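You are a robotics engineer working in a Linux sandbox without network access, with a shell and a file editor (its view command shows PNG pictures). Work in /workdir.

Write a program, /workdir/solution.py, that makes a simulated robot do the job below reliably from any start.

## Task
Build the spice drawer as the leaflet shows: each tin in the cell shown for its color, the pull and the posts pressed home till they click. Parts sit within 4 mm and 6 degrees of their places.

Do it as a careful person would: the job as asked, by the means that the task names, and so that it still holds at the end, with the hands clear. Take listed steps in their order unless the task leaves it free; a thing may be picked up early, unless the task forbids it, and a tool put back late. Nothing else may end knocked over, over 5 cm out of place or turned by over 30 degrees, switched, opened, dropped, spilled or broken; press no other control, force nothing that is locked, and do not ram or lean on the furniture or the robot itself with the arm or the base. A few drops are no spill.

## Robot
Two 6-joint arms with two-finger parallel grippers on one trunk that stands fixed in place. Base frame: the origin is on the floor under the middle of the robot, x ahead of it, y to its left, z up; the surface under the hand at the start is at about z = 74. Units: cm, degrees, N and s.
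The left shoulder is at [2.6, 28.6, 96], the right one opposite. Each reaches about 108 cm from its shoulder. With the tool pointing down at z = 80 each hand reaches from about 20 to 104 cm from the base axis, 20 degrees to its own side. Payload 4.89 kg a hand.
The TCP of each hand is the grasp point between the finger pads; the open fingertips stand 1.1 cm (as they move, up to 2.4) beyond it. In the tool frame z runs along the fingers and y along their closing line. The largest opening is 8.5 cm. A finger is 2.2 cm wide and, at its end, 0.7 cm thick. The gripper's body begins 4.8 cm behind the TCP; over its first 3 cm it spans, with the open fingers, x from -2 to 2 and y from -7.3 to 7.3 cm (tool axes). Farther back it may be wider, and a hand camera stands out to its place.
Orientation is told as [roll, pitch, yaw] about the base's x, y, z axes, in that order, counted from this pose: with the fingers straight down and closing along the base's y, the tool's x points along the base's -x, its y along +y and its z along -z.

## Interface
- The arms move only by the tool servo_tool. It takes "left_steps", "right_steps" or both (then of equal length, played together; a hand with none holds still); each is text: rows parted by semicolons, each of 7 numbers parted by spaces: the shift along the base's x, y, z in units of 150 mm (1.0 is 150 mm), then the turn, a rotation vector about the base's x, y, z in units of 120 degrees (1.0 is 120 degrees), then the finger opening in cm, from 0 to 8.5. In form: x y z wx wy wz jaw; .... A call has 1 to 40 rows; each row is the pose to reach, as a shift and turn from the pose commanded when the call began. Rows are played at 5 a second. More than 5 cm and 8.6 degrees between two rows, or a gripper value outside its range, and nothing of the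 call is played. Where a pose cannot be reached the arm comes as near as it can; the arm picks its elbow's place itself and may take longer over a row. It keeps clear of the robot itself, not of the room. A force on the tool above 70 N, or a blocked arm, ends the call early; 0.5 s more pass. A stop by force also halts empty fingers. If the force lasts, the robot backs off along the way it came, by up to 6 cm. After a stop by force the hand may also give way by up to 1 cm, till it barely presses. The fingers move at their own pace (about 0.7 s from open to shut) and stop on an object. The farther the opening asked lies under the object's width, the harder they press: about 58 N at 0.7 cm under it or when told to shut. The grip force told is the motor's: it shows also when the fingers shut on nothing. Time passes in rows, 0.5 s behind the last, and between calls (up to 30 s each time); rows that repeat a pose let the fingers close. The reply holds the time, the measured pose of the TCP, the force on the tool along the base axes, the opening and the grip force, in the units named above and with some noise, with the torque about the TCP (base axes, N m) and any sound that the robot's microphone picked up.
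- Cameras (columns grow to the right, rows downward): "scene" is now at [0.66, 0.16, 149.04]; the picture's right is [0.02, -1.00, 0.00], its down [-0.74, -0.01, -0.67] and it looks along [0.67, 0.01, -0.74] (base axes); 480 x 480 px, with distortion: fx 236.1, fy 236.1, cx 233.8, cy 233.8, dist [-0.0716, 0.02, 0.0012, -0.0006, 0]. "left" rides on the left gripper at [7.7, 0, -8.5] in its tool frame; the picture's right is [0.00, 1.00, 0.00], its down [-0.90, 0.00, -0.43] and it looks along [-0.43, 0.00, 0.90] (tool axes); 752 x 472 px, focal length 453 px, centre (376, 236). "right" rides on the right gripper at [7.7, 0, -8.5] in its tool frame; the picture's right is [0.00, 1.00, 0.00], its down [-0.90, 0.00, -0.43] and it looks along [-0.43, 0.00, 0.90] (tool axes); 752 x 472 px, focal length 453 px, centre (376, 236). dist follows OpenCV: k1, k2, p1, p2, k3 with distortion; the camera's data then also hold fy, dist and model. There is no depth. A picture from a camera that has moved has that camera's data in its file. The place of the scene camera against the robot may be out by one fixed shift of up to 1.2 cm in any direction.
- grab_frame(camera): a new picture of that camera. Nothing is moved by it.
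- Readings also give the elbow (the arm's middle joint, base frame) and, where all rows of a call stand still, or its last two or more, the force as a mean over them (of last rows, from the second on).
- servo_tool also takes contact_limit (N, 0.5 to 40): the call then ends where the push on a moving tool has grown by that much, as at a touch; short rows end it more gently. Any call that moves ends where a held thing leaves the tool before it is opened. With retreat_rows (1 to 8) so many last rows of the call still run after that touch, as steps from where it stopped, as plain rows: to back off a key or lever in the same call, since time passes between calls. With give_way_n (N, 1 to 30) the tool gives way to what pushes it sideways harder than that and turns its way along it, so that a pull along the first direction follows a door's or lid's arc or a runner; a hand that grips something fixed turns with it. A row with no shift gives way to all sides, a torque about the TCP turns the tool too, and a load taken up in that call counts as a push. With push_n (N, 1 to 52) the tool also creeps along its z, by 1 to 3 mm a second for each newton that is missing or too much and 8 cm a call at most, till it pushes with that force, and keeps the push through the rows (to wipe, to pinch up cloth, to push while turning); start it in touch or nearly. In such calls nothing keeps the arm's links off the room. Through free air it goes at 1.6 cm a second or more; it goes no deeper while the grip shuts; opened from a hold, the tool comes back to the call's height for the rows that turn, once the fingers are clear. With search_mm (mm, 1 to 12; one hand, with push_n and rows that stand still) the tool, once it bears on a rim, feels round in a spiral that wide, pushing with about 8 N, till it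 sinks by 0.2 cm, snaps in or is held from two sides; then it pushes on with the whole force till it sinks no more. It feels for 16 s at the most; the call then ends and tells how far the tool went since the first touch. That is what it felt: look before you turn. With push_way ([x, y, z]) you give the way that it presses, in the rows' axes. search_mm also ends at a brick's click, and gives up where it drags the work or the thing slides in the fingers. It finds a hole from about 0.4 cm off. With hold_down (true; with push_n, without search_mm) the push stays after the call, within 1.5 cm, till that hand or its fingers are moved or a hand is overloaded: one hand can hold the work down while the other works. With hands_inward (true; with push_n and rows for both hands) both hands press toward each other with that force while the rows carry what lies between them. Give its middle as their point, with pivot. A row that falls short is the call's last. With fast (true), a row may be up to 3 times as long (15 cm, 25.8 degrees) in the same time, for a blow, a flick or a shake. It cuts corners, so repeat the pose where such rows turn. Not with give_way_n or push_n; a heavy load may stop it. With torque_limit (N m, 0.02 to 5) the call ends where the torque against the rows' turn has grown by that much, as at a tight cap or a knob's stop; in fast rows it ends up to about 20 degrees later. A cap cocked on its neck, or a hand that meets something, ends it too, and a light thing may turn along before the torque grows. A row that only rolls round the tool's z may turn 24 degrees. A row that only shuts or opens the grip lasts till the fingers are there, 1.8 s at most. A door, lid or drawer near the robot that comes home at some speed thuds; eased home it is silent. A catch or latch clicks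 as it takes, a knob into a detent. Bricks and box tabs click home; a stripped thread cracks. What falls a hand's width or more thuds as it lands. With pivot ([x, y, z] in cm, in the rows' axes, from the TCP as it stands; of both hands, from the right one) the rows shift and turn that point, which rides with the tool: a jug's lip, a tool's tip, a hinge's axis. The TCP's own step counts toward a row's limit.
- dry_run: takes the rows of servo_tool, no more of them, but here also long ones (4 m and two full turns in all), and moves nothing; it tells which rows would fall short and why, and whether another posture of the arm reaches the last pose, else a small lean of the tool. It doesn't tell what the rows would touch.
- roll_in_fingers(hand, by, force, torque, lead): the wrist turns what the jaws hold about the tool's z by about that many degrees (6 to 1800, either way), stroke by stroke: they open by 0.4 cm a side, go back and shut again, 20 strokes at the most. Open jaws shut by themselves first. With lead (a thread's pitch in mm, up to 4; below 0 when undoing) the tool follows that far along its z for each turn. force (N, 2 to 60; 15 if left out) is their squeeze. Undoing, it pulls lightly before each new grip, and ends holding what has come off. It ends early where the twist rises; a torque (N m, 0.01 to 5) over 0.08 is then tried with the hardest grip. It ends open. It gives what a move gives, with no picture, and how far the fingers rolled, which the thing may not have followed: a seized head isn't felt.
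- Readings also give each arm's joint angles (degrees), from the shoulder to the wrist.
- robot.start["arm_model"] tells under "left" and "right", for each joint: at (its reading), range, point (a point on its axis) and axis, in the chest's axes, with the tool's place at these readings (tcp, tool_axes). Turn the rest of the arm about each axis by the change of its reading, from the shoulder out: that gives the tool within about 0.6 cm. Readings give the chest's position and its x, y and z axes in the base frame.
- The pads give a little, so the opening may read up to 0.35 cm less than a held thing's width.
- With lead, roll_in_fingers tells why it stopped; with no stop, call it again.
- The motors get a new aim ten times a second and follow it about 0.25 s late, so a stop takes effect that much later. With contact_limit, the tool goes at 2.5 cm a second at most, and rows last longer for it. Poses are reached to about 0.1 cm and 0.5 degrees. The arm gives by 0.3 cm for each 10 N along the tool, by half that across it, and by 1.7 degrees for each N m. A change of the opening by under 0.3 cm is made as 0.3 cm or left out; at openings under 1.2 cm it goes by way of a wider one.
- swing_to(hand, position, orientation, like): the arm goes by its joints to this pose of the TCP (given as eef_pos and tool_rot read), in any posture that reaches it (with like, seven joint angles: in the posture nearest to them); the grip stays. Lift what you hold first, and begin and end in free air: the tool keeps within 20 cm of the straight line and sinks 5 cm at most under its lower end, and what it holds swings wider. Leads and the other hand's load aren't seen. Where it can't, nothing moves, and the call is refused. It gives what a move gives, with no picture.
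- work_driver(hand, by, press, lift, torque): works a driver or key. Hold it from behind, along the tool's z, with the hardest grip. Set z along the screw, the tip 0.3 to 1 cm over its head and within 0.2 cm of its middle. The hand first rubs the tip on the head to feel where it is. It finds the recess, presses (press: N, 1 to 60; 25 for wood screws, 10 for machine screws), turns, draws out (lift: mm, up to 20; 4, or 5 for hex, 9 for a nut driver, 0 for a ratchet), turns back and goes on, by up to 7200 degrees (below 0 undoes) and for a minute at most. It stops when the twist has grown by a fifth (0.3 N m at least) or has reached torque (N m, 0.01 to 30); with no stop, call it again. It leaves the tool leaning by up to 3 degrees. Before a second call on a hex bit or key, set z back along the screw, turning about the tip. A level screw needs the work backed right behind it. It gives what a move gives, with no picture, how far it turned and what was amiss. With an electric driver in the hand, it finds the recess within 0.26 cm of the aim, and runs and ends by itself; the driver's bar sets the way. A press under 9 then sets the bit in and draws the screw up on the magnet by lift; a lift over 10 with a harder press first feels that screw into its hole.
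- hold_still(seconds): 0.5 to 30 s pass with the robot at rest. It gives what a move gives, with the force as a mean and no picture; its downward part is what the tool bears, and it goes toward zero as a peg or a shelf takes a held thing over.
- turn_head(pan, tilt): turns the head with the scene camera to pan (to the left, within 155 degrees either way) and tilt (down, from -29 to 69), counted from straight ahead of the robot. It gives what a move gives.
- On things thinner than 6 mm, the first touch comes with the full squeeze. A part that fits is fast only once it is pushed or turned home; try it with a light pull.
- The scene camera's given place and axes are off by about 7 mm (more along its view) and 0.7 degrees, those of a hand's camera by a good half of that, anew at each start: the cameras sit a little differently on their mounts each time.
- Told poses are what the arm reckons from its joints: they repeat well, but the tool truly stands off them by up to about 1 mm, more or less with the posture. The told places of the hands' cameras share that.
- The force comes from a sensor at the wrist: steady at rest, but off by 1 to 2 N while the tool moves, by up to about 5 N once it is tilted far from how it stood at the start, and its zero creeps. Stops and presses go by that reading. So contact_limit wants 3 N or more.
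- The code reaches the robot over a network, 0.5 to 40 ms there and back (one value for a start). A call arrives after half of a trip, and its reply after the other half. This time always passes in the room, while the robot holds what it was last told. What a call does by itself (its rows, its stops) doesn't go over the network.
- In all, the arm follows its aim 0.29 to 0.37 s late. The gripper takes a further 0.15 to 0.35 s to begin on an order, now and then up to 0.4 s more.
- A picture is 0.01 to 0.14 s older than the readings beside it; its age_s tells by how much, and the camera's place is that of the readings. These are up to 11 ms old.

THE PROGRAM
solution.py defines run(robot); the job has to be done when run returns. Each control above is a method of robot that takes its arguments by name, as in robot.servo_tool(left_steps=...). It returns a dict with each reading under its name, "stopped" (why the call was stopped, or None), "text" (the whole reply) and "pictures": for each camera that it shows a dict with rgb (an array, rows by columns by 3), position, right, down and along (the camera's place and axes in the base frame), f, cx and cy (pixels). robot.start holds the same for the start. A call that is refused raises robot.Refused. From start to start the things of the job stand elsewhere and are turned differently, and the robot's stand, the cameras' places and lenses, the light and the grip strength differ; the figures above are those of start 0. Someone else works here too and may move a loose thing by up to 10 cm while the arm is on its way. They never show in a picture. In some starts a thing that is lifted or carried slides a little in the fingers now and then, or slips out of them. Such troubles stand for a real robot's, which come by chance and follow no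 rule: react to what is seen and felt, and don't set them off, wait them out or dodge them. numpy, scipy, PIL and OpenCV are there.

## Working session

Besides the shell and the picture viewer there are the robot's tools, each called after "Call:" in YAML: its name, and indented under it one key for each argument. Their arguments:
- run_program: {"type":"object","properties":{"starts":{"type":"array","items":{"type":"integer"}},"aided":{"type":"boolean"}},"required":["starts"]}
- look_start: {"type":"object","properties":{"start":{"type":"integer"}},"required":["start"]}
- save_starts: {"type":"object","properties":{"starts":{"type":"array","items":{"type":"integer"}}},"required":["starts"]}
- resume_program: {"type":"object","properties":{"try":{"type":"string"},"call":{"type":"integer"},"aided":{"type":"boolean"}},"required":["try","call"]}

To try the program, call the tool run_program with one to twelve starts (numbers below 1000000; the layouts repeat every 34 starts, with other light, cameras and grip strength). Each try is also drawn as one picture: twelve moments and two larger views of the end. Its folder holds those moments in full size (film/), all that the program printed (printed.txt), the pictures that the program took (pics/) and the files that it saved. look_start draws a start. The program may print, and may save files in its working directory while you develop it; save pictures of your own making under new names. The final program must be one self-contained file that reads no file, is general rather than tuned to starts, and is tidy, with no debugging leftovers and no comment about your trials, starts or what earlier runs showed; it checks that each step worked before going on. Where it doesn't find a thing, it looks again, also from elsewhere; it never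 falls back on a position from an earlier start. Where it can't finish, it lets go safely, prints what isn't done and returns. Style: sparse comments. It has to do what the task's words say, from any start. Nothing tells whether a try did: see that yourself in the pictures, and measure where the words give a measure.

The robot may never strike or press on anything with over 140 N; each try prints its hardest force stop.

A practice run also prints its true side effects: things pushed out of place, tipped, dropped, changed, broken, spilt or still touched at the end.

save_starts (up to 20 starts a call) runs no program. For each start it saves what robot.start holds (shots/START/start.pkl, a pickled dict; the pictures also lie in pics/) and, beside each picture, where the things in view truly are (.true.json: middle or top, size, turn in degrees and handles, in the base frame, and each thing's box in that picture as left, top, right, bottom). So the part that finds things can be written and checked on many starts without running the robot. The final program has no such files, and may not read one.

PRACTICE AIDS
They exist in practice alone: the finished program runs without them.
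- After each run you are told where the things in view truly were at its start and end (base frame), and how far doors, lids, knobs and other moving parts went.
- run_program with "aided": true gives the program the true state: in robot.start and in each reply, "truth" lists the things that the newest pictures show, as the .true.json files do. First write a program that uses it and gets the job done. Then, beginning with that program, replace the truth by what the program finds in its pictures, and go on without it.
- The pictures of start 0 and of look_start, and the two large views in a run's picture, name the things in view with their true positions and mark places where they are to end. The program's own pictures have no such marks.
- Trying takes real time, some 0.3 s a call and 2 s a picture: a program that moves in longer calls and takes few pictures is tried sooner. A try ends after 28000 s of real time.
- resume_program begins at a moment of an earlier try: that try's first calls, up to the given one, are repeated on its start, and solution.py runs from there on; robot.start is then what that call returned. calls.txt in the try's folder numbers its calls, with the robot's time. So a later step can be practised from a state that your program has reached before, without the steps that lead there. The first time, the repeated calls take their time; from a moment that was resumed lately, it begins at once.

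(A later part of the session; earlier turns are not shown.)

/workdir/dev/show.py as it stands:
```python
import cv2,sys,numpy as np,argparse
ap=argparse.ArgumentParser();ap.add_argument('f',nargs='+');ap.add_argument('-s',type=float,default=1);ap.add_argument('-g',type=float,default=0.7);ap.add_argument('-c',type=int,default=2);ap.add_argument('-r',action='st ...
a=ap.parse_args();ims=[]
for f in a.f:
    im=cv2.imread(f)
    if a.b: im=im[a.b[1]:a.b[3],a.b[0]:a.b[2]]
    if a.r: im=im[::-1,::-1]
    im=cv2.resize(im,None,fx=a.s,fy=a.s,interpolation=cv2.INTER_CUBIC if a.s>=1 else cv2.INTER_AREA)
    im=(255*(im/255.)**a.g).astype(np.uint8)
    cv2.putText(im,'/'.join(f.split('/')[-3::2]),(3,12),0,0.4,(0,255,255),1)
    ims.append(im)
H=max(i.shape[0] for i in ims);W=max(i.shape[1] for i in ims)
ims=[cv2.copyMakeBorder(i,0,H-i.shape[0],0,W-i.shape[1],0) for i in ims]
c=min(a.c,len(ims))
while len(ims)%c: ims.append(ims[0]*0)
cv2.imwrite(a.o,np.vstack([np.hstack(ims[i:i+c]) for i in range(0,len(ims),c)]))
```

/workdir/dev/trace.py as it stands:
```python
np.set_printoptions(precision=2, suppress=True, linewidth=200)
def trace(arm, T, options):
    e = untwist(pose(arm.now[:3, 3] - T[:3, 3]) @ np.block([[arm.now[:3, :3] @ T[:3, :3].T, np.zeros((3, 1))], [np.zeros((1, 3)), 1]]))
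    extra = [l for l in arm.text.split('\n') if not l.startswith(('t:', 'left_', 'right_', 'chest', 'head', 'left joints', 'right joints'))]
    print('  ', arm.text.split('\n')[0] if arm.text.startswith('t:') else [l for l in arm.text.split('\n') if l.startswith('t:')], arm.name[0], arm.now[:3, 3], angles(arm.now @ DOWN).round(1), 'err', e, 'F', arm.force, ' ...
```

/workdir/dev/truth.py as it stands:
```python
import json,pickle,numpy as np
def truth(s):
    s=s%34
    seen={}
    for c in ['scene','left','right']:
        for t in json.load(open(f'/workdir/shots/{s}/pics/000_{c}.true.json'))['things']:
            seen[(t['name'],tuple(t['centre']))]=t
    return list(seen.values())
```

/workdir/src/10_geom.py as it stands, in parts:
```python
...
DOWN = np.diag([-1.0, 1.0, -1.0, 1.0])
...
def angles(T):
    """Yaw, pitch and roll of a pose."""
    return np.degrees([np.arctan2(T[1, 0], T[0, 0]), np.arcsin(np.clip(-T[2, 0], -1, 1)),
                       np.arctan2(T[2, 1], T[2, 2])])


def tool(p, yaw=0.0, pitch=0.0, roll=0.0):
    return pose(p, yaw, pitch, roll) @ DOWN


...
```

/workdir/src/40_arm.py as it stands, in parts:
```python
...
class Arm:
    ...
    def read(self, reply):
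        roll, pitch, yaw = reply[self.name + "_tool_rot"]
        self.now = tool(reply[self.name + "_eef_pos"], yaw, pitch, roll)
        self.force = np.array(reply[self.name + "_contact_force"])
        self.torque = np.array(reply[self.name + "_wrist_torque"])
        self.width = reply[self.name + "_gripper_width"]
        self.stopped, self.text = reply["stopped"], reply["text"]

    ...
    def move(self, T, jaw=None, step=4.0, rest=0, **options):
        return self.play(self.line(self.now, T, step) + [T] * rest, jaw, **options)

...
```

View /workdir/start0/pics/000_scene.png

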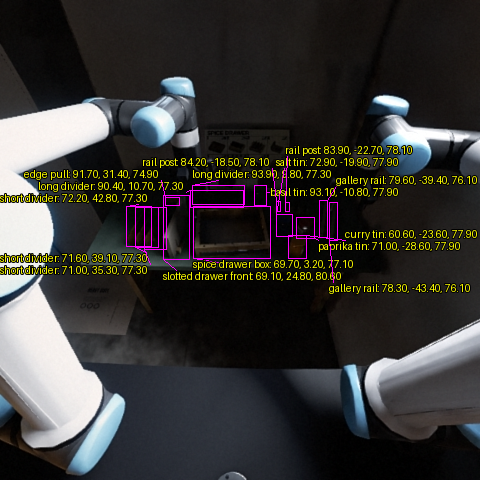

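```bash
cd /workdir; ls runs/*/pics | head -120; python3 -c "
import sys; sys.path.insert(0,'dev')
from truth import *
for t in truth(8): print(t)
"; cat runs/006_start8/printed.txt | cut -c1-330 | head -70
```

```text
runs/003_start8/pics:
000_left.json
000_left.png
000_right.json
000_right.png
000_scene.json
000_scene.png
003_right.json
003_right.png
006_right.json
006_right.png
008_right.json
008_right.png
010_right.json
010_right.png
013_right.json
013_right.png
015_right.json
015_right.png
018_right.json
018_right.png
021_right.json
021_right.png
023_right.json
023_right.png
025_right.json
025_right.png
028_right.json
028_right.png
030_left.json
030_left.png
032_left.json
032_left.png
035_left.json
035_left.png

runs/004_start8/pics:
000_left.json
000_left.png
000_right.json
000_right.png
000_scene.json
000_scene.png
005_right.json
005_right.png
007_right.json
007_right.png
009_right.json
009_right.png
012_right.json
012_right.png
015_right.json
015_right.png
018_right.json
018_right.png
022_right.json
022_right.png
024_right.json
024_right.png
026_right.json
026_right.png
029_right.json
029_right.png
031_right.json
031_right.png
037_left.json
037_left.png
039_left.json
039_left.png
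043_left.json
043_left.png
046_left.json
046_left.png
049_left.json
049_left.png
053_right.json
053_right.png
055_right.json
055_right.png
059_right.json
059_right.png
061_right.json
061_right.png

runs/005_start8/pics:
000_left.json
000_left.png
000_right.json
000_right.png
000_scene.json
000_scene.png
004_scene.json
004_scene.png
006_scene.json
006_scene.png
009_right.json
009_right.png
012_right.json
012_right.png
014_right.json
014_right.png
016_right.json
016_right.png
020_right.json
020_right.png
022_right.json
022_right.png
028_left.json
028_left.png
030_left.json
030_left.png
040_right.json
040_right.png
043_right.json
043_right.png
045_right.json
045_right.png
048_right.json
048_right.png
050_right.json
{'name': 'spice drawer box', 'centre': [69.6, 4.9, 77.1], 'size': [30.0, 23.0, 6.2], 'yaw': -88.0, 'tilt': 0, 'foot_top_z': [74.0, 80.2], 'box': [595, 206, 752, 447]}
{'name': 'long divider', 'centre': [89.7, 3.7, 77.3], 'size': [26.7, 0.6, 5.4], 'yaw': -88.0, 'tilt': 0, 'foot_top_z': [74.6, 80.0], 'box': [572, 457, 752, 472]}
{'name': 'long divider', 'centre': [93.3, 3.8, 77.3], 'size': [26.7, 0.6, 5.4], 'yaw': -88.0, 'tilt': 0, 'foot_top_z': [74.6, 80.0]}
{'name': 'short divider', 'centre': [69.9, 45.0, 77.3], 'size': [20.1, 0.6, 5.4], 'yaw': -12.0, 'tilt': 0, 'foot_top_z': [74.6, 80.0]}
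{'name': 'short divider', 'centre': [69.0, 41.3, 77.3], 'size': [20.1, 0.6, 5.4], 'yaw': -12.0, 'tilt': 0, 'foot_top_z': [74.6, 80.0]}
{'name': 'short divider', 'centre': [68.2, 37.6, 77.3], 'size': [20.1, 0.6, 5.4], 'yaw': -12.0, 'tilt': 0, 'foot_top_z': [74.6, 80.0]}
{'name': 'slotted drawer front', 'centre': [83.2, 25.4, 80.6], 'size': [1.8, 25.0, 12.0], 'yaw': -85.0, 'tilt': 0, 'foot_top_z': [74.6, 86.6]}
{'name': 'paprika tin', 'centre': [91.3, -41.4, 77.9], 'size': [5.6, 5.6, 7.8], 'yaw': 90.0, 'tilt': 0, 'foot_top_z': [74.0, 81.8], 'box': [273, 448, 323, 472]}
{'name': 'basil tin', 'centre': [103.3, -28.1, 77.9], 'size': [5.6, 5.6, 7.8], 'yaw': -111.0, 'tilt': 0, 'foot_top_z': [74.0, 81.8]}
{'name': 'curry tin', 'centre': [92.2, -23.1, 77.9], 'size': [5.6, 5.6, 7.8], 'yaw': -167.0, 'tilt': 0, 'foot_top_z': [74.0, 81.8], 'box': [432, 454, 477, 472]}
{'name': 'salt tin', 'centre': [69.5, -27.9, 77.9], 'size': [5.6, 5.6, 7.8], 'yaw': -83.0, 'tilt': 0, 'foot_top_z': [74.0, 81.8], 'box': [391, 288, 460, 391]}
{'name': 'gallery rail', 'centre': [71.3, -36.7, 76.1], 'size': [25.0, 1.4, 1.0], 'yaw': -2.0, 'tilt': 0, 'foot_top_z': [75.6, 76.6], 'box': [316, 218, 338, 436]}
{'name': 'gallery rail', 'centre': [71.2, -40.9, 76.1], 'size': [25.0, 1.4, 1.0], 'yaw': -2.0, 'tilt': 0, 'foot_top_z': [75.6, 76.6], 'box': [266, 216, 299, 435]}
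{'name': 'edge pull', 'centre': [89.0, 39.3, 74.9], 'size': [3.8, 9.0, 1.9], 'yaw': 118.0, 'tilt': 0, 'foot_top_z': [74.0, 75.9]}
{'name': 'rail post', 'centre': [82.1, -18.7, 78.1], 'size': [1.4, 1.4, 6.2], 'yaw': -82.0, 'tilt': 0, 'foot_top_z': [75.0, 81.2], 'box': [498, 419, 521, 466]}
{'name': 'rail post', 'centre': [82.7, -22.8, 78.1], 'size': [1.4, 1.4, 6.2], 'yaw': -82.0, 'tilt': 0, 'foot_top_z': [75.0, 81.2], 'box': [458, 423, 478, 470]}
(np.float64(19.019888427158392), np.float64(0.0)) [4.7, 23.0, 0.0, 79.8, 102.8, 90.0, 4.7]
(np.float64(34.852269006112635), np.float64(0.0)) [-3.8, -4.2, 0.0, 110.1, 106.0, 90.0, -3.8]
   t: 2.7 l [ 39.99  44.95 109.96] [ 0.  -0.2 -0.2] err [-0.01 -0.05 -0.04 -0.2  -0.2  -0.  ] F [0.4 0.4 0.2] M [-0.03  0.06 -0.01] w 8.51   
   t: 5.8 r [ 74.97 -40.    98.01] [-59.8 -50.   -0.2] err [-0.03  0.    0.01 -0.06  0.11  0.05] F [ 0.9  2.1 -1.2] M [-0.25  0.03 -0.15] w 0.0   
   t: 13.9 r [ 75.05 -57.62  98.05] [-60.2 -50.1   0.3] err [ 0.05 17.38  0.05  0.01 -0.22  0.03] F [ 2.   3.3 -1.4] M [-0.23  0.09 -0.21] w 0.0 {'contact_limit': 4} stopped in row 20 (right hand): the force on the tool changed by as much as was asked; the commanded pose now lies on the row's line, as far along as the tool got [
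t: 13.9
left_eef_pos: [40.02, 44.95, 109.98]
left_tool_rot: [0.0, 0.0, 0.0]
left_contact_force: [0.4, 0.1, -0.1]
left_wrist_torque: [0.01, 0.07, -0.01]
left_gripper_width: 8.51
left_gripper_force: 0.1
left_joint angles: [-28.1, -24.8, 0.0, 115.3, 90.6, 90.0, -28.1]
left_elbow: [-9.4, 33.01, 134.59]
right_eef_pos: [75.05, -57.62, 98.05]
right_tool_rot: [0.3, -50.1, -60.2]
right_contact_force: [2.0, 3.3, -1.4]
right_wrist_torque: [-0.23, 0.09, -0.21]
right_gripper_width: 0.0
right_gripper_force: 36.6
right_joint angles: [-12.5, 29.4, 0.0, 101.7, 170.2, 124.3, 35.0]
right_elbow: [26.48, -45.91, 133.01]
right joints allow a turn about the tool's z of: [140.0, -210.0]
chest position: [0.01, -0.0, 96.01]
chest axes: [[1.0, 0.0, 0.0], [0.0, 1.0, 0.0], [0.0, 0.0, 1.0]]
head pan, tilt: [0.5, 52.9]
stopped in row 20 (right hand): the force on the tool changed by as much as was asked; the commanded pose now lies on the row's line, as far along as the tool got
   t: 15.9 r [ 74.91 -34.97  97.96] [-60.  -49.9  -0.2] err [-0.09  0.03 -0.04  0.02  0.16 -0.15] F [ 1.5  1.5 -1. ] M [-0.15  0.08 -0.17] w 0.0   
   t: 21.6 r [70.11 -0.05 94.97] [90.   0.2  0.1] err [ 0.11 -0.05 -0.03 -0.2   0.1  -0.  ] F [ 0.8 -0.3 -0.1] M [0.03 0.11 0.01] w 0.0   
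   t: 22.6 r [70.1  -0.05 94.98] [90.   0.2  0.1] err [-0.03 -0.02  0.01  0.    0.    0.08] F [ 0.6 -0.5  0.2] M [0.06 0.08 0.02] w 0.0   
0.02 [ 69.99  -7.64 103.47] 179.93124509758667
   t: 23.7 r [70.1  -0.05 94.98] [90.   0.2  0.1] err [-0.02 -0.02  0.    0.    0.    0.08] F [ 0.6 -0.3  0.4] M [0.04 0.07 0.01] w 0.0   
0.02 [ 69.99  -7.64 103.47] 179.9369746679558
   t: 24.7 r [70.1  -0.05 94.98] [90.   0.2  0.1] err [ 0.02  0.02  0.   -0.   -0.   -0.08] F [ 0.6 -0.3  0.1] M [0.03 0.08 0.02] w 0.0   
-0.02 [ 69.99  -7.64 103.47] 179.9369746679558
   t: 25.8 r [70.1  -0.05 94.98] [90.   0.2  0.1] err [ 0.02  0.02  0.   -0.   -0.   -0.08] F [ 0.7 -0.2  0.2] M [0.03 0.08 0.02] w 0.0   
-0.02 [ 69.99  -7.64 103.47] 179.93124509758667
   t: 26.8 r [70.1  -0.05 94.98] [90.   0.2  0.1] err [-0.05 -0.05  0.    0.    0.    0.2 ] F [ 0.5 -0.3  0.1] M [0.05 0.06 0.01] w 0.0   
0.05 [ 69.99  -7.64 103.47] 179.9369746679558
   t: 27.9 r [70.1  -0.05 94.98] [90.   0.2  0.1] err [ 0.05  0.05  0.   -0.   -0.   -0.2 ] F [ 0.4 -0.3 -0.1] M [0.04 0.05 0.02] w 0.0   
-0.05 [ 69.99  -7.64 103.47] 179.93124509758667
[70.1  -0.05 94.98] [ 69.99  -7.64 103.47] 179.93124509758667
[70.1  -0.05 94.98] [ 69.99  -7.64 103.47] 179.9369746679558
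[70.1  -0.06 94.98] [ 69.99  -7.64 103.47] 179.93124509758667
   t: 32.4 r [69.92  0.01 79.99] [90.  -0.2 -0.1] err [-0.08  0.01 -0.01  0.2  -0.1  -0.  ] F [-0.4  0.2  0.2] M [-0.02 -0.05  0.03] w 0.0   
   t: 34.8 r [70.01  0.02 77.23] [90.  -0.2 -0.1] err [ 0.01  0.02  1.23  0.2  -0.1  -0.  ] F [0.7 0.2 1. ] M [-0.02  0.07  0.02] w 0.0 {'contact_limit': 4} stopped in row 10 (right hand): the force on the tool changed by as much as was asked; the commanded pose now lies on the row's line, as far along as the tool got ["stopped 
t: 34.8
left_eef_pos: [40.01, 44.95, 109.98]
left_tool_rot: [-0.1, 0.0, 0.0]
left_contact_force: [0.5, 0.5, 0.4]
left_wrist_torque: [-0.05, 0.07, 0.0]
left_gripper_width: 8.51
left_gripper_force: 0.1
left_joint angles: [-28.1, -24.8, 0.0, 115.3, 90.6, 90.0, -28.1]
left_elbow: [-9.4, 33.01, 134.59]
right_eef_pos: [70.01, 0.02, 77.23]
right_tool_rot: [-0.1, -0.2, 90.0]
right_contact_force: [0.7, 0.2, 1.0]
right_wrist_torque: [-0.02, 0.07, 0.02]
right_gripper_width: 0.0
right_gripper_force: 37.7
right_joint angles: [23.2, 50.3, 0.0, 73.4, 123.9, 89.9, -66.8]
right_elbow: [35.82, -28.5, 123.2]
right joints allow a turn about the tool's z of: [240.0, -100.0]
chest position: [0.01, -0.0, 96.01]
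chest axes: [[1.0, 0.0, 0.0], [0.0, 1.0, 0.0], [0.0, 0.0, 1.0]]
head pan, tilt: [0.5, 52.9]
stopped in row 10 (right hand): the force on the tool changed by as much as was asked; the commanded pose now lies on the row's line, as far along as the tool got
   t: 35.8 r [70.01  0.02 77.23] [90.  -0.2 -0.1] err [0. 0. 0. 0. 0. 0.] F [-0.1  0.1  0. ] M [-0.01  0.    0.03] w 0.0   
   t: 38.5 r [70.02  0.03 77.23] [90.  -0.1  0. ] err [ 0.01  0.01  0.   -0.1   0.1   0.  ] F [-6.2 -2.2 19.1] M [-0.27  0.06  0.02] w 0.0 {'push_n': 20}  
```

```bash
cd /workdir; python3 dev/show.py -r -s 0.66 -c 3 runs/003_start8/pics/0{03,06,08,10,13,15,18,21,23,25,28}_right.png runs/003_start8/pics/03{0,2,5}_left.png; sed -n 70,100p runs/006_start8/printed.txt | cut -c1-250 | grep -v '^left\|^right\|^chest\|^head'
```

```text
   t: 38.5 r [70.02  0.03 77.23] [90.  -0.1  0. ] err [ 0.01  0.01  0.   -0.1   0.1   0.  ] F [-6.2 -2.2 19.1] M [-0.27  0.06  0.02] w 0.0 {'push_n': 20}  
t: 38.5
   t: 39.5 r [70.03  0.03 77.23] [90.  -0.1  0. ] err [0.01 0.   0.   0.   0.   0.  ] F [-5.2 -2.6 18.6] M [-0.26  0.09  0.02] w 0.0   
   t: 41.1 r [70.03  0.03 77.23] [90.  -0.1  0. ] err [0.  0.  0.3 0.  0.  0. ] F [-7.2 -3.8 24.5] M [-0.29  0.1   0.01] w 0.0   
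   t: 42.8 r [70.04  0.03 77.23] [90. -0.  0.] err [ 0.01  0.    0.3  -0.1   0.    0.  ] F [-10.2  -6.4  31.4] M [0.16 0.11 0.  ] w 0.0   
   t: 44.4 r [70.04  0.03 77.23] [90.  -0.1  0. ] err [ 0.   0.  -0.3  0.1 -0.   0. ] F [-7.8 -4.  26.2] M [-0.29  0.1   0.01] w 0.0   
   t: 45.8 r [70.04  0.02 77.96] [90.  -0.1  0.2] err [ 0.   -0.01 -1.27  0.    0.2   0.  ] F [ 0.8  0.3 -0.5] M [-0.04  0.1   0.  ] w 0.0   
   t: 46.9 r [69.97 -4.   79.56] [90.   0.2  0. ] err [-0.03 -0.    0.06 -0.2   0.    0.  ] F [0.  0.6 0.6] M [-0.09  0.    0.  ] w 0.0   
   t: 50.1 r [69.95 -8.82 79.47] [90.2 -0.2  0. ] err [-0.05  0.18 -0.03  0.2   0.    0.2 ] F [0.3 4.8 0.2] M [0.02 0.07 0.02] w 0.0 {'contact_limit': 15}  
```

View /workdir/tmp/v.png

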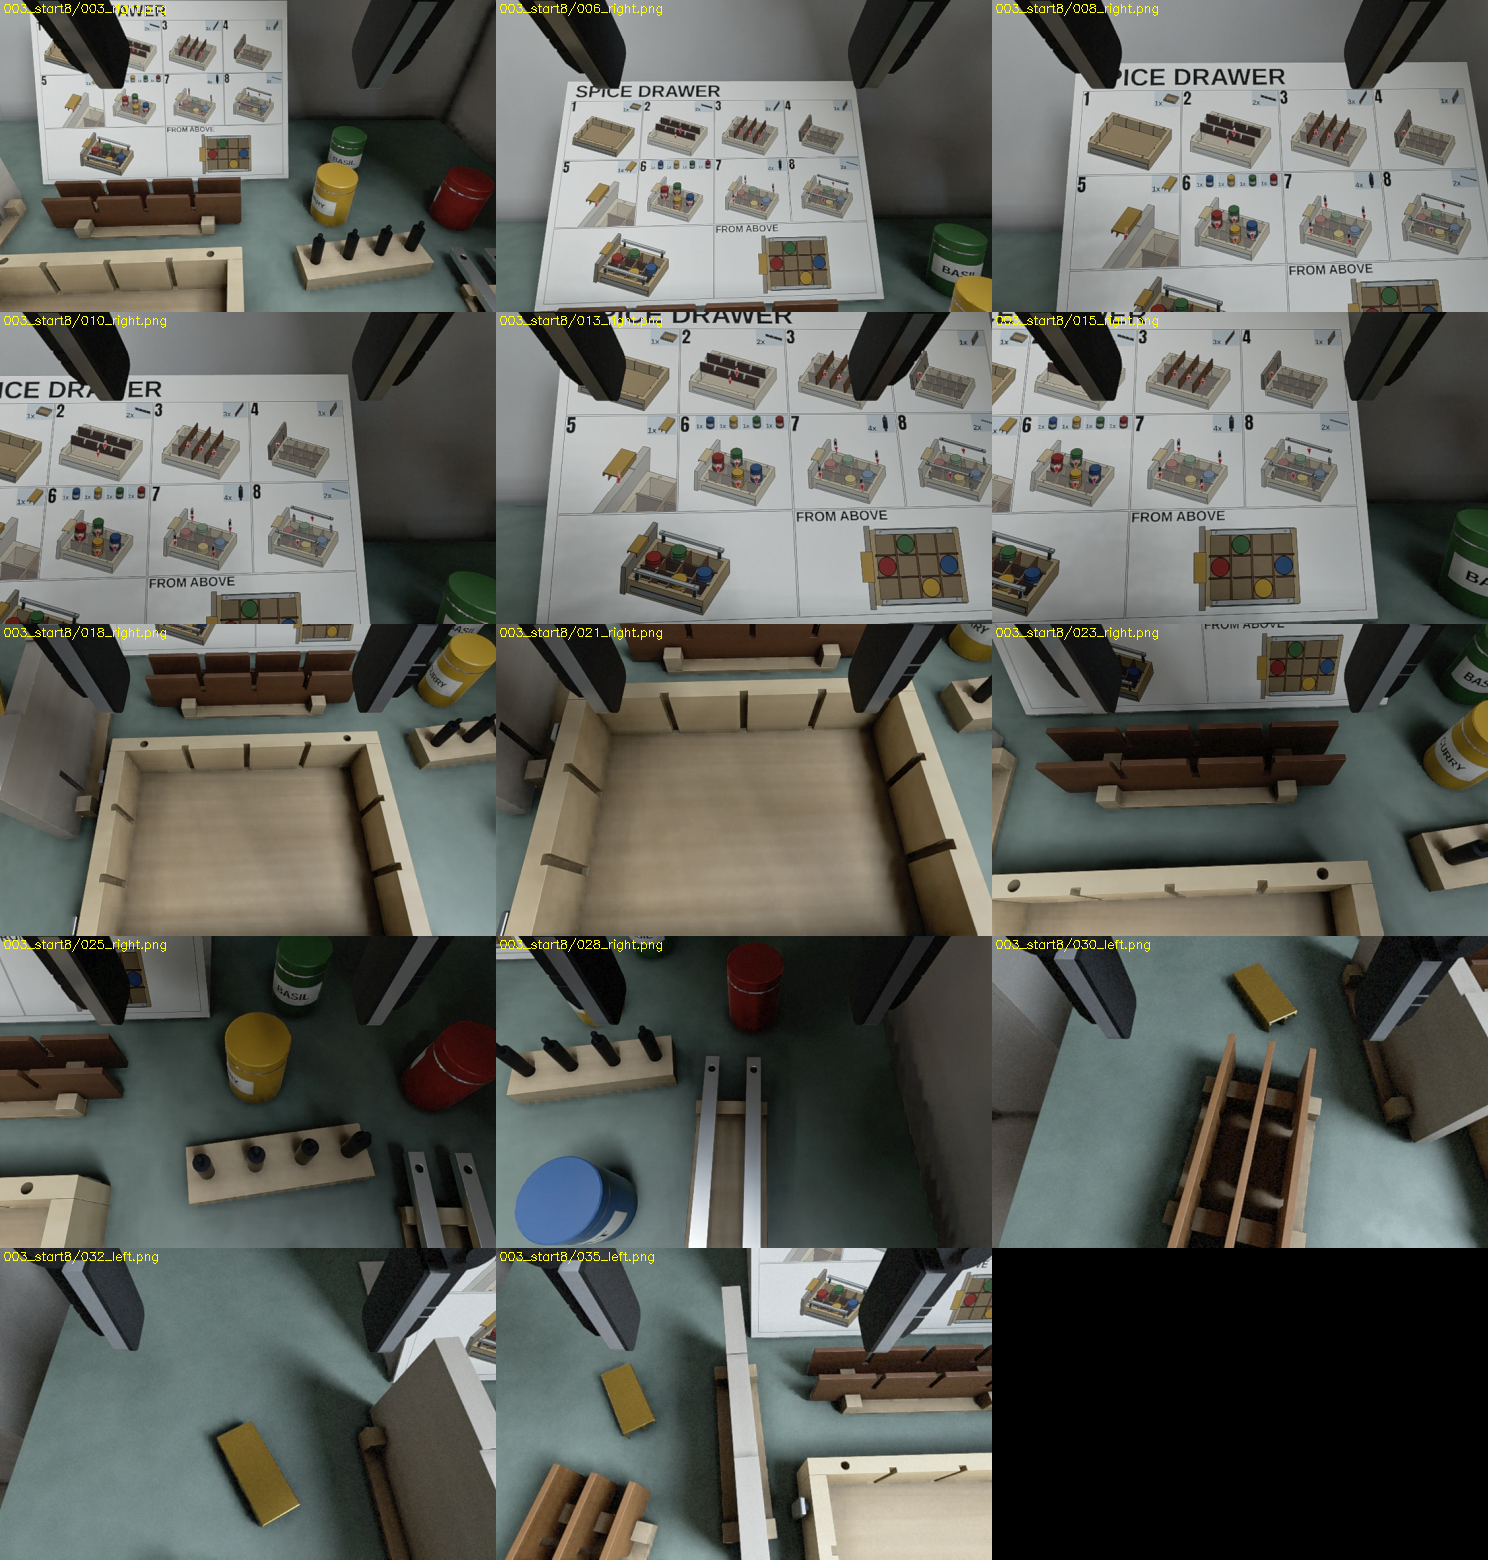

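```bash
cd /workdir; cat > dev/exp2.py <<'EOF'
def run(robot):
    L,R=Arm(robot,'left'),Arm(robot,'right')
    L.move(tool((40,45,110)))
    R.move(tool((70,0,92),60),rest=1)
    def raw(rows):
        txt='; '.join(' '.join('%.6f'%v for v in (*np.array(r[:3])/15,*np.array(r[3:])/120,8.5)) for r in rows)
        rep=robot.servo_tool(right_steps=txt);R.read(rep);return rep
    def seq(d,n):
        P=R.now.copy();out=[]
        for i in range(n):
            rep=raw([d]);out.append(np.r_[R.now[:3,3]-P[:3,3],angles(R.now@DOWN)-angles(P@DOWN)])
        print('step',d);print(np.array(out).T)
    seq([0,.03,0,0,0,0],9);seq([0,-.03,0,0,0,0],9)
    seq([.03,0,0,0,0,0],8);seq([-.03,0,0,0,0,0],8)
    seq([0,0,0,0,0,.1],7);seq([0,0,0,0,0,-.1],7)
    Z=np.zeros(6)
    for off in ([.4,.4,.4,1,1,1],[.4,.4,.4,1,1,1],[-.4,-.4,-.4,-1,-1,-1],[-.4,-.4,-.4,-1,-1,-1],[0,0,2,0,0,0],[0,0,-2,0,0,0]):
        raw([off,off,Z]);print('from',off,R.now[:3,3],angles(R.now@DOWN))
    for off in ([.3,.3,.3,.6,.6,.6],[-.3,-.3,-.3,-.6,-.6,-.6]):
        rows=[]
        for k in range(8): rows+=[np.array(off)*(-.7)**k]*2
        raw(rows+[Z]);print('degauss',off,R.now[:3,3],angles(R.now@DOWN))
EOF
cat src/10_geom.py src/40_arm.py dev/trace.py dev/exp2.py > solution.py
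```

```text
(no output)
```

Call:
run_program:
  starts: [8]

```text
start 8: the program ran to its end; ended at 61 s after 58 calls; force stops 0; side effects: none; picture: runs/007_start8/film.png
truly, at the start (base frame, cm): spice drawer box middle [69.6, 4.9, 77.1], turned -88.0 degrees; long divider middle [89.7, 3.7, 77.3], turned -88.0 degrees; long divider middle [93.3, 3.8, 77.3], turned -88.0 degrees; short divider middle [69.9, 45.0, 77.3], turned -12.0 degrees; short divider middle [69.0, 41.3, 77.3], turned -12.0 degrees; short divider middle [68.2, 37.6, 77.3], turned -12.0 degrees; slotted drawer front middle [83.2, 25.4, 80.6], turned -85.0 degrees; paprika tin middle [91.3, -41.4, 77.9], turned 90.0 degrees; basil tin middle [103.3, -28.1, 77.9], turned -111.0 degrees; curry tin middle [92.2, -23.1, 77.9], turned -167.0 degrees; salt tin middle [69.5, -27.9, 77.9], turned -83.0 degrees; gallery rail middle [71.3, -36.7, 76.1], turned -2.0 degrees; gallery rail middle [71.2, -40.9, 76.1], turned -2.0 degrees; edge pull middle [89.0, 39.3, 74.9], turned 118.0 degrees; rail post middle [82.1, -18.7, 78.1], turned -82.0 degrees; rail post middle [82.7, -22.8, 78.1], turned -82.0 degrees
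truly, at the end (base frame, cm): spice drawer box middle [69.6, 4.9, 77.1], turned -88.0 degrees; long divider middle [89.7, 3.7, 77.3], turned -88.0 degrees; long divider middle [93.3, 3.8, 77.3], turned -88.0 degrees; short divider middle [69.9, 45.0, 77.3], turned -12.0 degrees; short divider middle [69.0, 41.3, 77.3], turned -12.0 degrees; short divider middle [68.2, 37.6, 77.3], turned -12.0 degrees; slotted drawer front middle [83.2, 25.4, 80.6], turned -85.0 degrees; basil tin middle [103.3, -28.1, 77.9], turned -111.0 degrees; curry tin middle [92.2, -23.1, 77.9], turned -167.0 degrees; salt tin middle [69.5, -27.9, 77.9], turned -83.0 degrees; gallery rail middle [71.3, -36.7, 76.1], turned -2.0 degrees; edge pull middle [89.0, 39.3, 74.9], turned 118.0 degrees; rail post middle [82.1, -18.7, 78.1], turned -82.0 degrees; rail post middle [82.7, -22.8, 78.1], turned -82.0 degrees; rail post middle [83.3, -27.0, 78.1], turned -82.0 degrees; rail post middle [83.9, -31.2, 78.1], turned -82.0 degrees
.07  0.07  0.01] w 8.51   
step [0, 0.03, 0, 0, 0, 0]
[[ 0.    0.    0.09  0.09  0.09  0.09  0.09  0.09  0.08]
 [-0.04 -0.04  0.04  0.04  0.04  0.15  0.14  0.14  0.27]
 [ 0.02  0.02  0.01  0.02  0.02  0.03  0.03  0.03  0.03]
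 [ 0.    0.    0.    0.    0.    0.    0.    0.    0.  ]
 [ 0.    0.    0.    0.    0.    0.    0.    0.    0.  ]
 [ 0.    0.    0.    0.    0.    0.    0.    0.    0.  ]]
step [0, -0.03, 0, 0, 0, 0]
[[ 0.    0.    0.    0.    0.01  0.01  0.01  0.01  0.01]
 [ 0.   -0.13 -0.12 -0.12 -0.2  -0.2  -0.2  -0.3  -0.31]
 [-0.01 -0.01  0.   -0.01  0.    0.    0.   -0.02 -0.01]
 [ 0.    0.    0.    0.    0.    0.    0.    0.    0.  ]
 [ 0.    0.    0.    0.    0.    0.    0.    0.    0.  ]
 [ 0.    0.    0.    0.    0.    0.    0.    0.    0.  ]]
step [0.03, 0, 0, 0, 0, 0]
[[ 0.    0.    0.    0.11  0.1   0.1   0.19  0.18]
 [ 0.    0.    0.   -0.01 -0.01 -0.01 -0.02 -0.02]
 [-0.01 -0.01 -0.01 -0.01 -0.01 -0.01  0.01  0.  ]
 [ 0.    0.    0.    0.    0.    0.    0.    0.  ]
 [ 0.    0.    0.    0.    0.    0.    0.    0.  ]
 [ 0.    0.    0.    0.    0.    0.    0.    0.  ]]
step [-0.03, 0, 0, 0, 0, 0]
[[ 0.01 -0.06 -0.05 -0.06 -0.05 -0.17 -0.17 -0.17]
 [ 0.    0.02  0.02  0.02  0.02  0.03  0.02  0.02]
 [ 0.   -0.01 -0.01 -0.01 -0.01 -0.01 -0.01 -0.01]
 [ 0.    0.    0.    0.    0.    0.    0.    0.  ]
 [ 0.    0.    0.    0.    0.    0.    0.    0.  ]
 [ 0.    0.    0.    0.    0.    0.    0.    0.  ]]
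step [0, 0, 0, 0, 0, 0.1]
[[0.  0.  0.  0.  0.  0.  0. ]
 [0.  0.  0.  0.  0.  0.  0. ]
 [0.  0.  0.  0.  0.  0.  0. ]
 [0.  0.5 0.5 0.5 0.5 0.5 1. ]
 [0.  0.  0.  0.  0.  0.  0. ]
 [0.  0.  0.  0.  0.  0.  0. ]]
step [0, 0, 0, 0, 0, -0.1]
[[ 0.    0.    0.01  0.    0.    0.    0.  ]
 [ 0.    0.    0.    0.    0.    0.    0.  ]
 [ 0.    0.   -0.01 -0.01 -0.01 -0.01 -0.01]
 [ 0.    0.   -0.5  -0.5  -0.5  -0.5  -0.5 ]
 [ 0.    0.    0.    0.    0.    0.    0.  ]
 [ 0.    0.    0.    0.    0.    0.    0.  ]]
from [0.4, 0.4, 0.4, 1, 1, 1] [70.04  0.   92.04] [60.1 -0.2  0. ]
from [0.4, 0.4, 0.4, 1, 1, 1] [69.96  0.   92.02] [60. -0.  0.]
from [-0.4, -0.4, -0.4, -1, -1, -1] [69.95  0.03 91.99] [60. -0.  0.]
from [-0.4, -0.4, -0.4, -1, -1, -1] [69.96 -0.04 91.99] [60.  -0.1  0. ]
from [0, 0, 2, 0, 0, 0] [69.95 -0.06 92.08] [60.  -0.1  0. ]
from [0, 0, -2, 0, 0, 0] [69.94 -0.06 92.04] [60.  -0.1  0. ]
degauss [0.3, 0.3, 0.3, 0.6, 0.6, 0.6] [69.96  0.   91.96] [60.1 -0.1  0.1]
degauss [-0.3, -0.3, -0.3, -0.6, -0.6, -0.6] [70.01  0.04 91.98] [60. -0.  0.]
```

```bash
cd /workdir; cat > dev/exp2.py <<'EOF'
def run(robot):
    L,R=Arm(robot,'left'),Arm(robot,'right')
    L.move(tool((40,45,110)))
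    R.move(tool((70,0,98),60),rest=1)
    cmd=np.r_[70,0,98,60,0,0.]
    def raw(rows,**o):
        txt='; '.join(' '.join('%.6f'%v for v in (*np.array(r[:3])/15,*np.array(r[3:])/120,8.5)) for r in rows)
        rep=robot.servo_tool(right_steps=txt,**o);R.read(rep)
        r=rows[-1];cmd[:4]+=np.r_[r[:3],r[5]]
        return np.r_[R.now[:3,3],angles(R.now@DOWN)]-cmd
    def seq(name,calls,**o):
        out=[raw(c,**o) for c in calls];print(name,o);print(np.array(out).T[:4 if 'all' not in name else 6])
    v=lambda x=0,y=0,z=0,w=0:np.array([x,y,z,0,0,w])
    seq('z.15 all',[[v(z=-.15)]]*7)
    seq('z.3 y.02',[[v(y=.02,z=-.3)]]*8)
    seq('z.3 w.1',[[v(w=.1,z=.3)]]*6)
    seq('5x.25',[[v(z=-.25*k) for k in range(1,6)]]*4,contact_limit=4)
    seq('5x.25',[[v(z=.25*k) for k in range(1,6)]]*4)
    seq('giveway y.03',[[v(y=.03)]]*7,give_way_n=30)
    seq('giveway w.1',[[v(w=.1)]]*4,give_way_n=30)
    seq('contact y.03',[[v(y=.03)]]*6,contact_limit=4)
    seq('2cm',[[v(z=-2)]]*3+[[v(z=2)]]*3)
    seq('still',[[v()]]*3)
EOF
cat src/10_geom.py src/40_arm.py dev/trace.py dev/exp2.py > solution.py
```

```text
(no output)
```

Call:
run_program:
  starts: [8]

```text
start 8: the program ran to its end; ended at 58 s after 57 calls; force stops 0; side effects: none; picture: runs/008_start8/film.png
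truly, at the start (base frame, cm): spice drawer box middle [69.6, 4.9, 77.1], turned -88.0 degrees; long divider middle [89.7, 3.7, 77.3], turned -88.0 degrees; long divider middle [93.3, 3.8, 77.3], turned -88.0 degrees; short divider middle [69.9, 45.0, 77.3], turned -12.0 degrees; short divider middle [69.0, 41.3, 77.3], turned -12.0 degrees; short divider middle [68.2, 37.6, 77.3], turned -12.0 degrees; slotted drawer front middle [83.2, 25.4, 80.6], turned -85.0 degrees; paprika tin middle [91.3, -41.4, 77.9], turned 90.0 degrees; basil tin middle [103.3, -28.1, 77.9], turned -111.0 degrees; curry tin middle [92.2, -23.1, 77.9], turned -167.0 degrees; salt tin middle [69.5, -27.9, 77.9], turned -83.0 degrees; gallery rail middle [71.3, -36.7, 76.1], turned -2.0 degrees; gallery rail middle [71.2, -40.9, 76.1], turned -2.0 degrees; edge pull middle [89.0, 39.3, 74.9], turned 118.0 degrees; rail post middle [82.1, -18.7, 78.1], turned -82.0 degrees; rail post middle [82.7, -22.8, 78.1], turned -82.0 degrees
truly, at the end (base frame, cm): spice drawer box middle [69.6, 4.9, 77.1], turned -88.0 degrees; long divider middle [89.7, 3.7, 77.3], turned -88.0 degrees; long divider middle [93.3, 3.8, 77.3], turned -88.0 degrees; short divider middle [69.9, 45.0, 77.3], turned -12.0 degrees; short divider middle [69.0, 41.3, 77.3], turned -12.0 degrees; short divider middle [68.2, 37.6, 77.3], turned -12.0 degrees; slotted drawer front middle [83.2, 25.4, 80.6], turned -85.0 degrees; basil tin middle [103.3, -28.1, 77.9], turned -111.0 degrees; curry tin middle [92.2, -23.1, 77.9], turned -167.0 degrees; salt tin middle [69.5, -27.9, 77.9], turned -83.0 degrees; gallery rail middle [71.3, -36.7, 76.1], turned -2.0 degrees; edge pull middle [89.0, 39.3, 74.9], turned 118.0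 degrees; rail post middle [82.1, -18.7, 78.1], turned -82.0 degrees; rail post middle [82.7, -22.8, 78.1], turned -82.0 degrees; rail post middle [83.3, -27.0, 78.1], turned -82.0 degrees; rail post middle [83.9, -31.2, 78.1], turned -82.0 degrees
   t: 2.7 l [ 39.99  44.95 109.96] [ 0.  -0.2 -0.2] err [-0.01 -0.05 -0.04 -0.2  -0.2  -0.  ] F [0.4 0.4 0.2] M [-0.03  0.06 -0.01] w 8.51   
   t: 5.5 r [69.94  0.02 98.03] [60.   0.1 -0.2] err [-0.06  0.02  0.03 -0.19 -0.12  0.  ] F [ 0.   0.7 -0.2] M [-0.1  -0.01  0.  ] w 8.51   
z.15 all {}
[[-0.04 -0.03 -0.06 -0.04 -0.03 -0.05 -0.07]
 [ 0.01  0.02  0.01  0.04  0.02  0.02  0.01]
 [ 0.04 -0.01  0.03 -0.03  0.02 -0.01  0.03]
 [-0.1  -0.1  -0.1  -0.1  -0.1  -0.1  -0.1 ]
 [ 0.1   0.1   0.1   0.1   0.1   0.1   0.1 ]
 [-0.2  -0.2  -0.2  -0.2  -0.2  -0.2  -0.2 ]]
z.3 y.02 {}
[[-0.05 -0.06  0.02  0.01  0.02  0.02  0.   -0.01]
 [-0.02 -0.02 -0.03 -0.05  0.04 -0.02 -0.03 -0.05]
 [ 0.01  0.01  0.03  0.01  0.   -0.02  0.   -0.01]
 [-0.1  -0.1  -0.1  -0.1  -0.1  -0.1  -0.1  -0.1 ]]
z.3 w.1 {}
[[ 0.    0.    0.   -0.01 -0.02  0.  ]
 [-0.06 -0.04 -0.06 -0.05 -0.05 -0.05]
 [-0.03  0.01  0.01  0.01  0.02  0.03]
 [-0.2  -0.3   0.1  -0.   -0.1  -0.2 ]]
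5x.25 {'contact_limit': 4}
[[ 0.01 -0.03 -0.05 -0.03]
 [-0.05 -0.04 -0.07 -0.04]
 [ 0.03  0.06 -0.01  0.06]
 [-0.2  -0.2  -0.2  -0.2 ]]
5x.25 {}
[[-0.02 -0.01 -0.04 -0.06]
 [-0.04 -0.05 -0.05 -0.04]
 [ 0.    0.01  0.02  0.  ]
 [-0.2  -0.2  -0.2  -0.2 ]]
giveway y.03 {'give_way_n': 30}
[[-0.06 -0.05 -0.05 -0.05 -0.06 -0.05 -0.06]
 [ 0.03  0.   -0.03 -0.06  0.02 -0.02 -0.05]
 [ 0.   -0.01  0.    0.    0.   -0.01 -0.01]
 [-0.2  -0.2  -0.2  -0.2  -0.2  -0.2  -0.2 ]]
giveway w.1 {'give_way_n': 30}
[[-0.05  0.03  0.02  0.02]
 [-0.05 -0.03 -0.03 -0.03]
 [-0.01  0.02  0.03  0.03]
 [-0.3   0.1  -0.   -0.1 ]]
contact y.03 {'contact_limit': 4}
[[ 0.03  0.02  0.02  0.03  0.02  0.02]
 [ 0.05  0.02 -0.02 -0.04  0.01 -0.02]
 [ 0.03  0.02  0.02  0.02  0.01  0.  ]
 [-0.1  -0.1  -0.1  -0.1  -0.1  -0.1 ]]
2cm {}
[[-0.01  0.    0.02 -0.01 -0.01 -0.03]
 [-0.02 -0.02  0.01  0.01 -0.    0.01]
 [ 0.04  0.01  0.02  0.01 -0.01 -0.01]
 [-0.1  -0.1  -0.1  -0.1  -0.1  -0.1 ]]
still {}
[[-0.03 -0.03 -0.03]
 [-0.    0.01  0.01]
 [-0.02 -0.02 -0.02]
 [-0.1  -0.1  -0.1 ]]
```

```bash
cd /workdir; cat runs/008_start8/printed.txt | head -30
```

```text
   t: 2.7 l [ 39.99  44.95 109.96] [ 0.  -0.2 -0.2] err [-0.01 -0.05 -0.04 -0.2  -0.2  -0.  ] F [0.4 0.4 0.2] M [-0.03  0.06 -0.01] w 8.51   
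   t: 5.5 r [69.94  0.02 98.03] [60.   0.1 -0.2] err [-0.06  0.02  0.03 -0.19 -0.12  0.  ] F [ 0.   0.7 -0.2] M [-0.1  -0.01  0.  ] w 8.51   
z.15 all {}
[[-0.04 -0.03 -0.06 -0.04 -0.03 -0.05 -0.07]
 [ 0.01  0.02  0.01  0.04  0.02  0.02  0.01]
 [ 0.04 -0.01  0.03 -0.03  0.02 -0.01  0.03]
 [-0.1  -0.1  -0.1  -0.1  -0.1  -0.1  -0.1 ]
 [ 0.1   0.1   0.1   0.1   0.1   0.1   0.1 ]
 [-0.2  -0.2  -0.2  -0.2  -0.2  -0.2  -0.2 ]]
z.3 y.02 {}
[[-0.05 -0.06  0.02  0.01  0.02  0.02  0.   -0.01]
 [-0.02 -0.02 -0.03 -0.05  0.04 -0.02 -0.03 -0.05]
 [ 0.01  0.01  0.03  0.01  0.   -0.02  0.   -0.01]
 [-0.1  -0.1  -0.1  -0.1  -0.1  -0.1  -0.1  -0.1 ]]
z.3 w.1 {}
[[ 0.    0.    0.   -0.01 -0.02  0.  ]
 [-0.06 -0.04 -0.06 -0.05 -0.05 -0.05]
 [-0.03  0.01  0.01  0.01  0.02  0.03]
 [-0.2  -0.3   0.1  -0.   -0.1  -0.2 ]]
5x.25 {'contact_limit': 4}
[[ 0.01 -0.03 -0.05 -0.03]
 [-0.05 -0.04 -0.07 -0.04]
 [ 0.03  0.06 -0.01  0.06]
 [-0.2  -0.2  -0.2  -0.2 ]]
5x.25 {}
[[-0.02 -0.01 -0.04 -0.06]
 [-0.04 -0.05 -0.05 -0.04]
 [ 0.    0.01  0.02  0.  ]
 [-0.2  -0.2  -0.2  -0.2 ]]
giveway y.03 {'give_way_n': 30}
```

```bash
cd /workdir; cat > dev/exp2.py <<'EOF'
def run(robot):
    L,R=Arm(robot,'left'),Arm(robot,'right')
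    L.move(tool((40,45,110)))
    R.move(tool((70,0,90),60),rest=1)
    rep=robot.hold_still(seconds=0.5)
    def show(n,rep):
        R.read(rep);print(n,rep['t'],R.now[:3,3],angles(R.now@DOWN))
    def raw(rows,**o):
        txt='; '.join(' '.join('%.6f'%v for v in (*np.array(r[:3])/15,*np.array(r[3:])/120,8.5)) for r in rows)
        return robot.servo_tool(right_steps=txt,**o)
    v=lambda x=0,y=0,z=0,w=0:np.array([x,y,z,0,0,w])
    for k,(p,y) in enumerate([((70,0,90),60),((70.03,0.03,90),60.1),((70.06,0.06,90),60.2),((70.0,0.09,90),60.3),((70.02,0.12,91),60.1),((70.05,0.05,82),60.2),((70.07,0.07,82),60.1)]):
        try:
            rep=robot.swing_to(hand='right',position=list(p),orientation=[0,0,y],like=rep['right_joint angles']);show(('swing',p,y),rep)
            if k==0: print(rep['text'].split('\n')[-2:])
            if k>=3:
                show('  down',raw([v(z=-1)]));rep=raw([v(z=1)]);show('  up',rep)
        except robot.Refused as e: print('refused',e)
    R.move(tool((70,0,90),60),rest=1)
    for a,b in ((2,2),(2,2),(3,-2),(3,-2)):
        Q=np.eye(3);rows=[]
        for w in ((a,0,0),(0,b,0),(-a,0,0),(0,-b,0)):
            Q=Rotation.from_rotvec(w,degrees=True).as_matrix()@Q;rows.append(np.r_[0,0,0,Rotation.from_matrix(Q).as_rotvec(degrees=True)])
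        show(('loop',a,b,rows[-1][5].round(3)),raw(rows))
        p=robot.grab_frame(camera='right')['pictures']['right'];print(np.degrees(np.arctan2(p['right'][1],p['right'][0])))
EOF
cat src/10_geom.py src/40_arm.py dev/trace.py dev/exp2.py > solution.py
```

```text
(no output)
```

Call:
run_program:
  starts: [8]

```text
start 8: the program ran to its end; ended at 27 s after 27 calls; force stops 0; side effects: none; picture: runs/009_start8/film.png
truly, at the start (base frame, cm): spice drawer box middle [69.6, 4.9, 77.1], turned -88.0 degrees; long divider middle [89.7, 3.7, 77.3], turned -88.0 degrees; long divider middle [93.3, 3.8, 77.3], turned -88.0 degrees; short divider middle [69.9, 45.0, 77.3], turned -12.0 degrees; short divider middle [69.0, 41.3, 77.3], turned -12.0 degrees; short divider middle [68.2, 37.6, 77.3], turned -12.0 degrees; slotted drawer front middle [83.2, 25.4, 80.6], turned -85.0 degrees; paprika tin middle [91.3, -41.4, 77.9], turned 90.0 degrees; basil tin middle [103.3, -28.1, 77.9], turned -111.0 degrees; curry tin middle [92.2, -23.1, 77.9], turned -167.0 degrees; salt tin middle [69.5, -27.9, 77.9], turned -83.0 degrees; gallery rail middle [71.3, -36.7, 76.1], turned -2.0 degrees; gallery rail middle [71.2, -40.9, 76.1], turned -2.0 degrees; edge pull middle [89.0, 39.3, 74.9], turned 118.0 degrees; rail post middle [82.1, -18.7, 78.1], turned -82.0 degrees; rail post middle [82.7, -22.8, 78.1], turned -82.0 degrees
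truly, at the end (base frame, cm): spice drawer box middle [69.6, 4.9, 77.1], turned -88.0 degrees; long divider middle [89.7, 3.7, 77.3], turned -88.0 degrees; long divider middle [93.3, 3.8, 77.3], turned -88.0 degrees; short divider middle [69.9, 45.0, 77.3], turned -12.0 degrees; short divider middle [69.0, 41.3, 77.3], turned -12.0 degrees; short divider middle [68.2, 37.6, 77.3], turned -12.0 degrees; slotted drawer front middle [83.2, 25.4, 80.6], turned -85.0 degrees; basil tin middle [103.3, -28.1, 77.9], turned -111.0 degrees; curry tin middle [92.2, -23.1, 77.9], turned -167.0 degrees; salt tin middle [69.5, -27.9, 77.9], turned -83.0 degrees; edge pull middle [89.0, 39.3, 74.9], turned 118.0 degrees; rail post middle [82.1, -18.7, 78.1], turned -82.0 degrees; rail post middle [82.7, -22.8, 78.1], turned -82.0 degrees; rail post middle [83.3, -27.0, 78.1], turned -82.0 degrees; rail post middle [83.9, -31.2, 78.1], turned -82.0 degrees; slotted rest middle [91.5, 3.8, 75.2], turned -88.0 degrees
   t: 2.7 l [ 39.99  44.95 109.96] [ 0.  -0.2 -0.2] err [-0.01 -0.05 -0.04 -0.2  -0.2  -0.  ] F [0.4 0.4 0.2] M [-0.03  0.06 -0.01] w 8.51   
   t: 5.6 r [70.    0.03 90.02] [59.9 -0.   0.1] err [ 0.    0.03  0.02  0.05  0.09 -0.1 ] F [0.3 0.2 0.2] M [-0.05  0.04 -0.01] w 8.51   
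('swing', (70, 0, 90), 60) 7.4 [70.01  0.03 90.01] [59.9  0.1  0.1]
['chest axes: [[1.0, 0.0, 0.0], [0.0, 1.0, 0.0], [0.0, 0.0, 1.0]]', 'head pan, tilt: [0.5, 52.9]']
('swing', (70.03, 0.03, 90), 60.1) 8.3 [70.01  0.02 90.  ] [59.8  0.1  0.1]
('swing', (70.06, 0.06, 90), 60.2) 9.1 [70.01  0.02 90.  ] [60.3  0.1  0.1]
('swing', (70.0, 0.09, 90), 60.3) 9.9 [70.03  0.12 90.01] [60.4  0.1  0.1]
  down 10.8 [70.    0.13 88.95] [60.3  0.1  0.1]
  up 11.6 [70.    0.13 89.99] [60.3 -0.   0.1]
('swing', (70.02, 0.12, 91), 60.1) 12.5 [69.99  0.1  91.05] [60.4  0.1  0.1]
  down 13.3 [70.01  0.13 90.  ] [60.3  0.1  0.1]
  up 14.1 [70.03  0.14 91.01] [60.3 -0.   0.1]
('swing', (70.05, 0.05, 82), 60.2) 15.2 [70.06  0.   81.94] [60.3  0.1  0.2]
  down 16.0 [70.07  0.04 80.99] [60.3 -0.   0.1]
  up 16.8 [70.03  0.02 82.  ] [60.3  0.1  0.1]
('swing', (70.07, 0.07, 82), 60.1) 17.6 [70.04  0.02 82.02] [60.3  0.1  0.1]
  down 18.5 [70.08  0.03 80.99] [60.3 -0.   0.1]
  up 19.3 [70.06  0.02 81.95] [60.3  0.1  0.1]
   t: 20.8 r [69.96  0.03 90.04] [60.  -0.1  0. ] err [-0.04  0.03  0.04  0.09 -0.05  0.  ] F [ 0.5  0.5 -0.8] M [-0.07  0.08  0.  ] w 8.51   
('loop', 2, 2, np.float64(-0.07)) 22.2 [70.    0.02 90.06] [59.9 -0.2  0.2]
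149.83511920942524
('loop', 2, 2, np.float64(-0.07)) 23.8 [69.96  0.02 90.07] [59.9 -0.   0. ]
149.80171395388174
('loop', 3, -2, np.float64(0.105)) 25.2 [69.97  0.06 90.09] [59.9 -0.1 -0.3]
149.8528601424633
('loop', 3, -2, np.float64(0.105)) 26.7 [69.98 -0.02 90.04] [59.9 -0.4 -0.1]
149.8833918637604
```

```bash
cd /workdir; cat runs/009_start8/printed.txt | head -12
```

```text
   t: 2.7 l [ 39.99  44.95 109.96] [ 0.  -0.2 -0.2] err [-0.01 -0.05 -0.04 -0.2  -0.2  -0.  ] F [0.4 0.4 0.2] M [-0.03  0.06 -0.01] w 8.51   
   t: 5.6 r [70.    0.03 90.02] [59.9 -0.   0.1] err [ 0.    0.03  0.02  0.05  0.09 -0.1 ] F [0.3 0.2 0.2] M [-0.05  0.04 -0.01] w 8.51   
('swing', (70, 0, 90), 60) 7.4 [70.01  0.03 90.01] [59.9  0.1  0.1]
['chest axes: [[1.0, 0.0, 0.0], [0.0, 1.0, 0.0], [0.0, 0.0, 1.0]]', 'head pan, tilt: [0.5, 52.9]']
('swing', (70.03, 0.03, 90), 60.1) 8.3 [70.01  0.02 90.  ] [59.8  0.1  0.1]
('swing', (70.06, 0.06, 90), 60.2) 9.1 [70.01  0.02 90.  ] [60.3  0.1  0.1]
('swing', (70.0, 0.09, 90), 60.3) 9.9 [70.03  0.12 90.01] [60.4  0.1  0.1]
  down 10.8 [70.    0.13 88.95] [60.3  0.1  0.1]
  up 11.6 [70.    0.13 89.99] [60.3 -0.   0.1]
('swing', (70.02, 0.12, 91), 60.1) 12.5 [69.99  0.1  91.05] [60.4  0.1  0.1]
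  down 13.3 [70.01  0.13 90.  ] [60.3  0.1  0.1]
  up 14.1 [70.03  0.14 91.01] [60.3 -0.   0.1]
```

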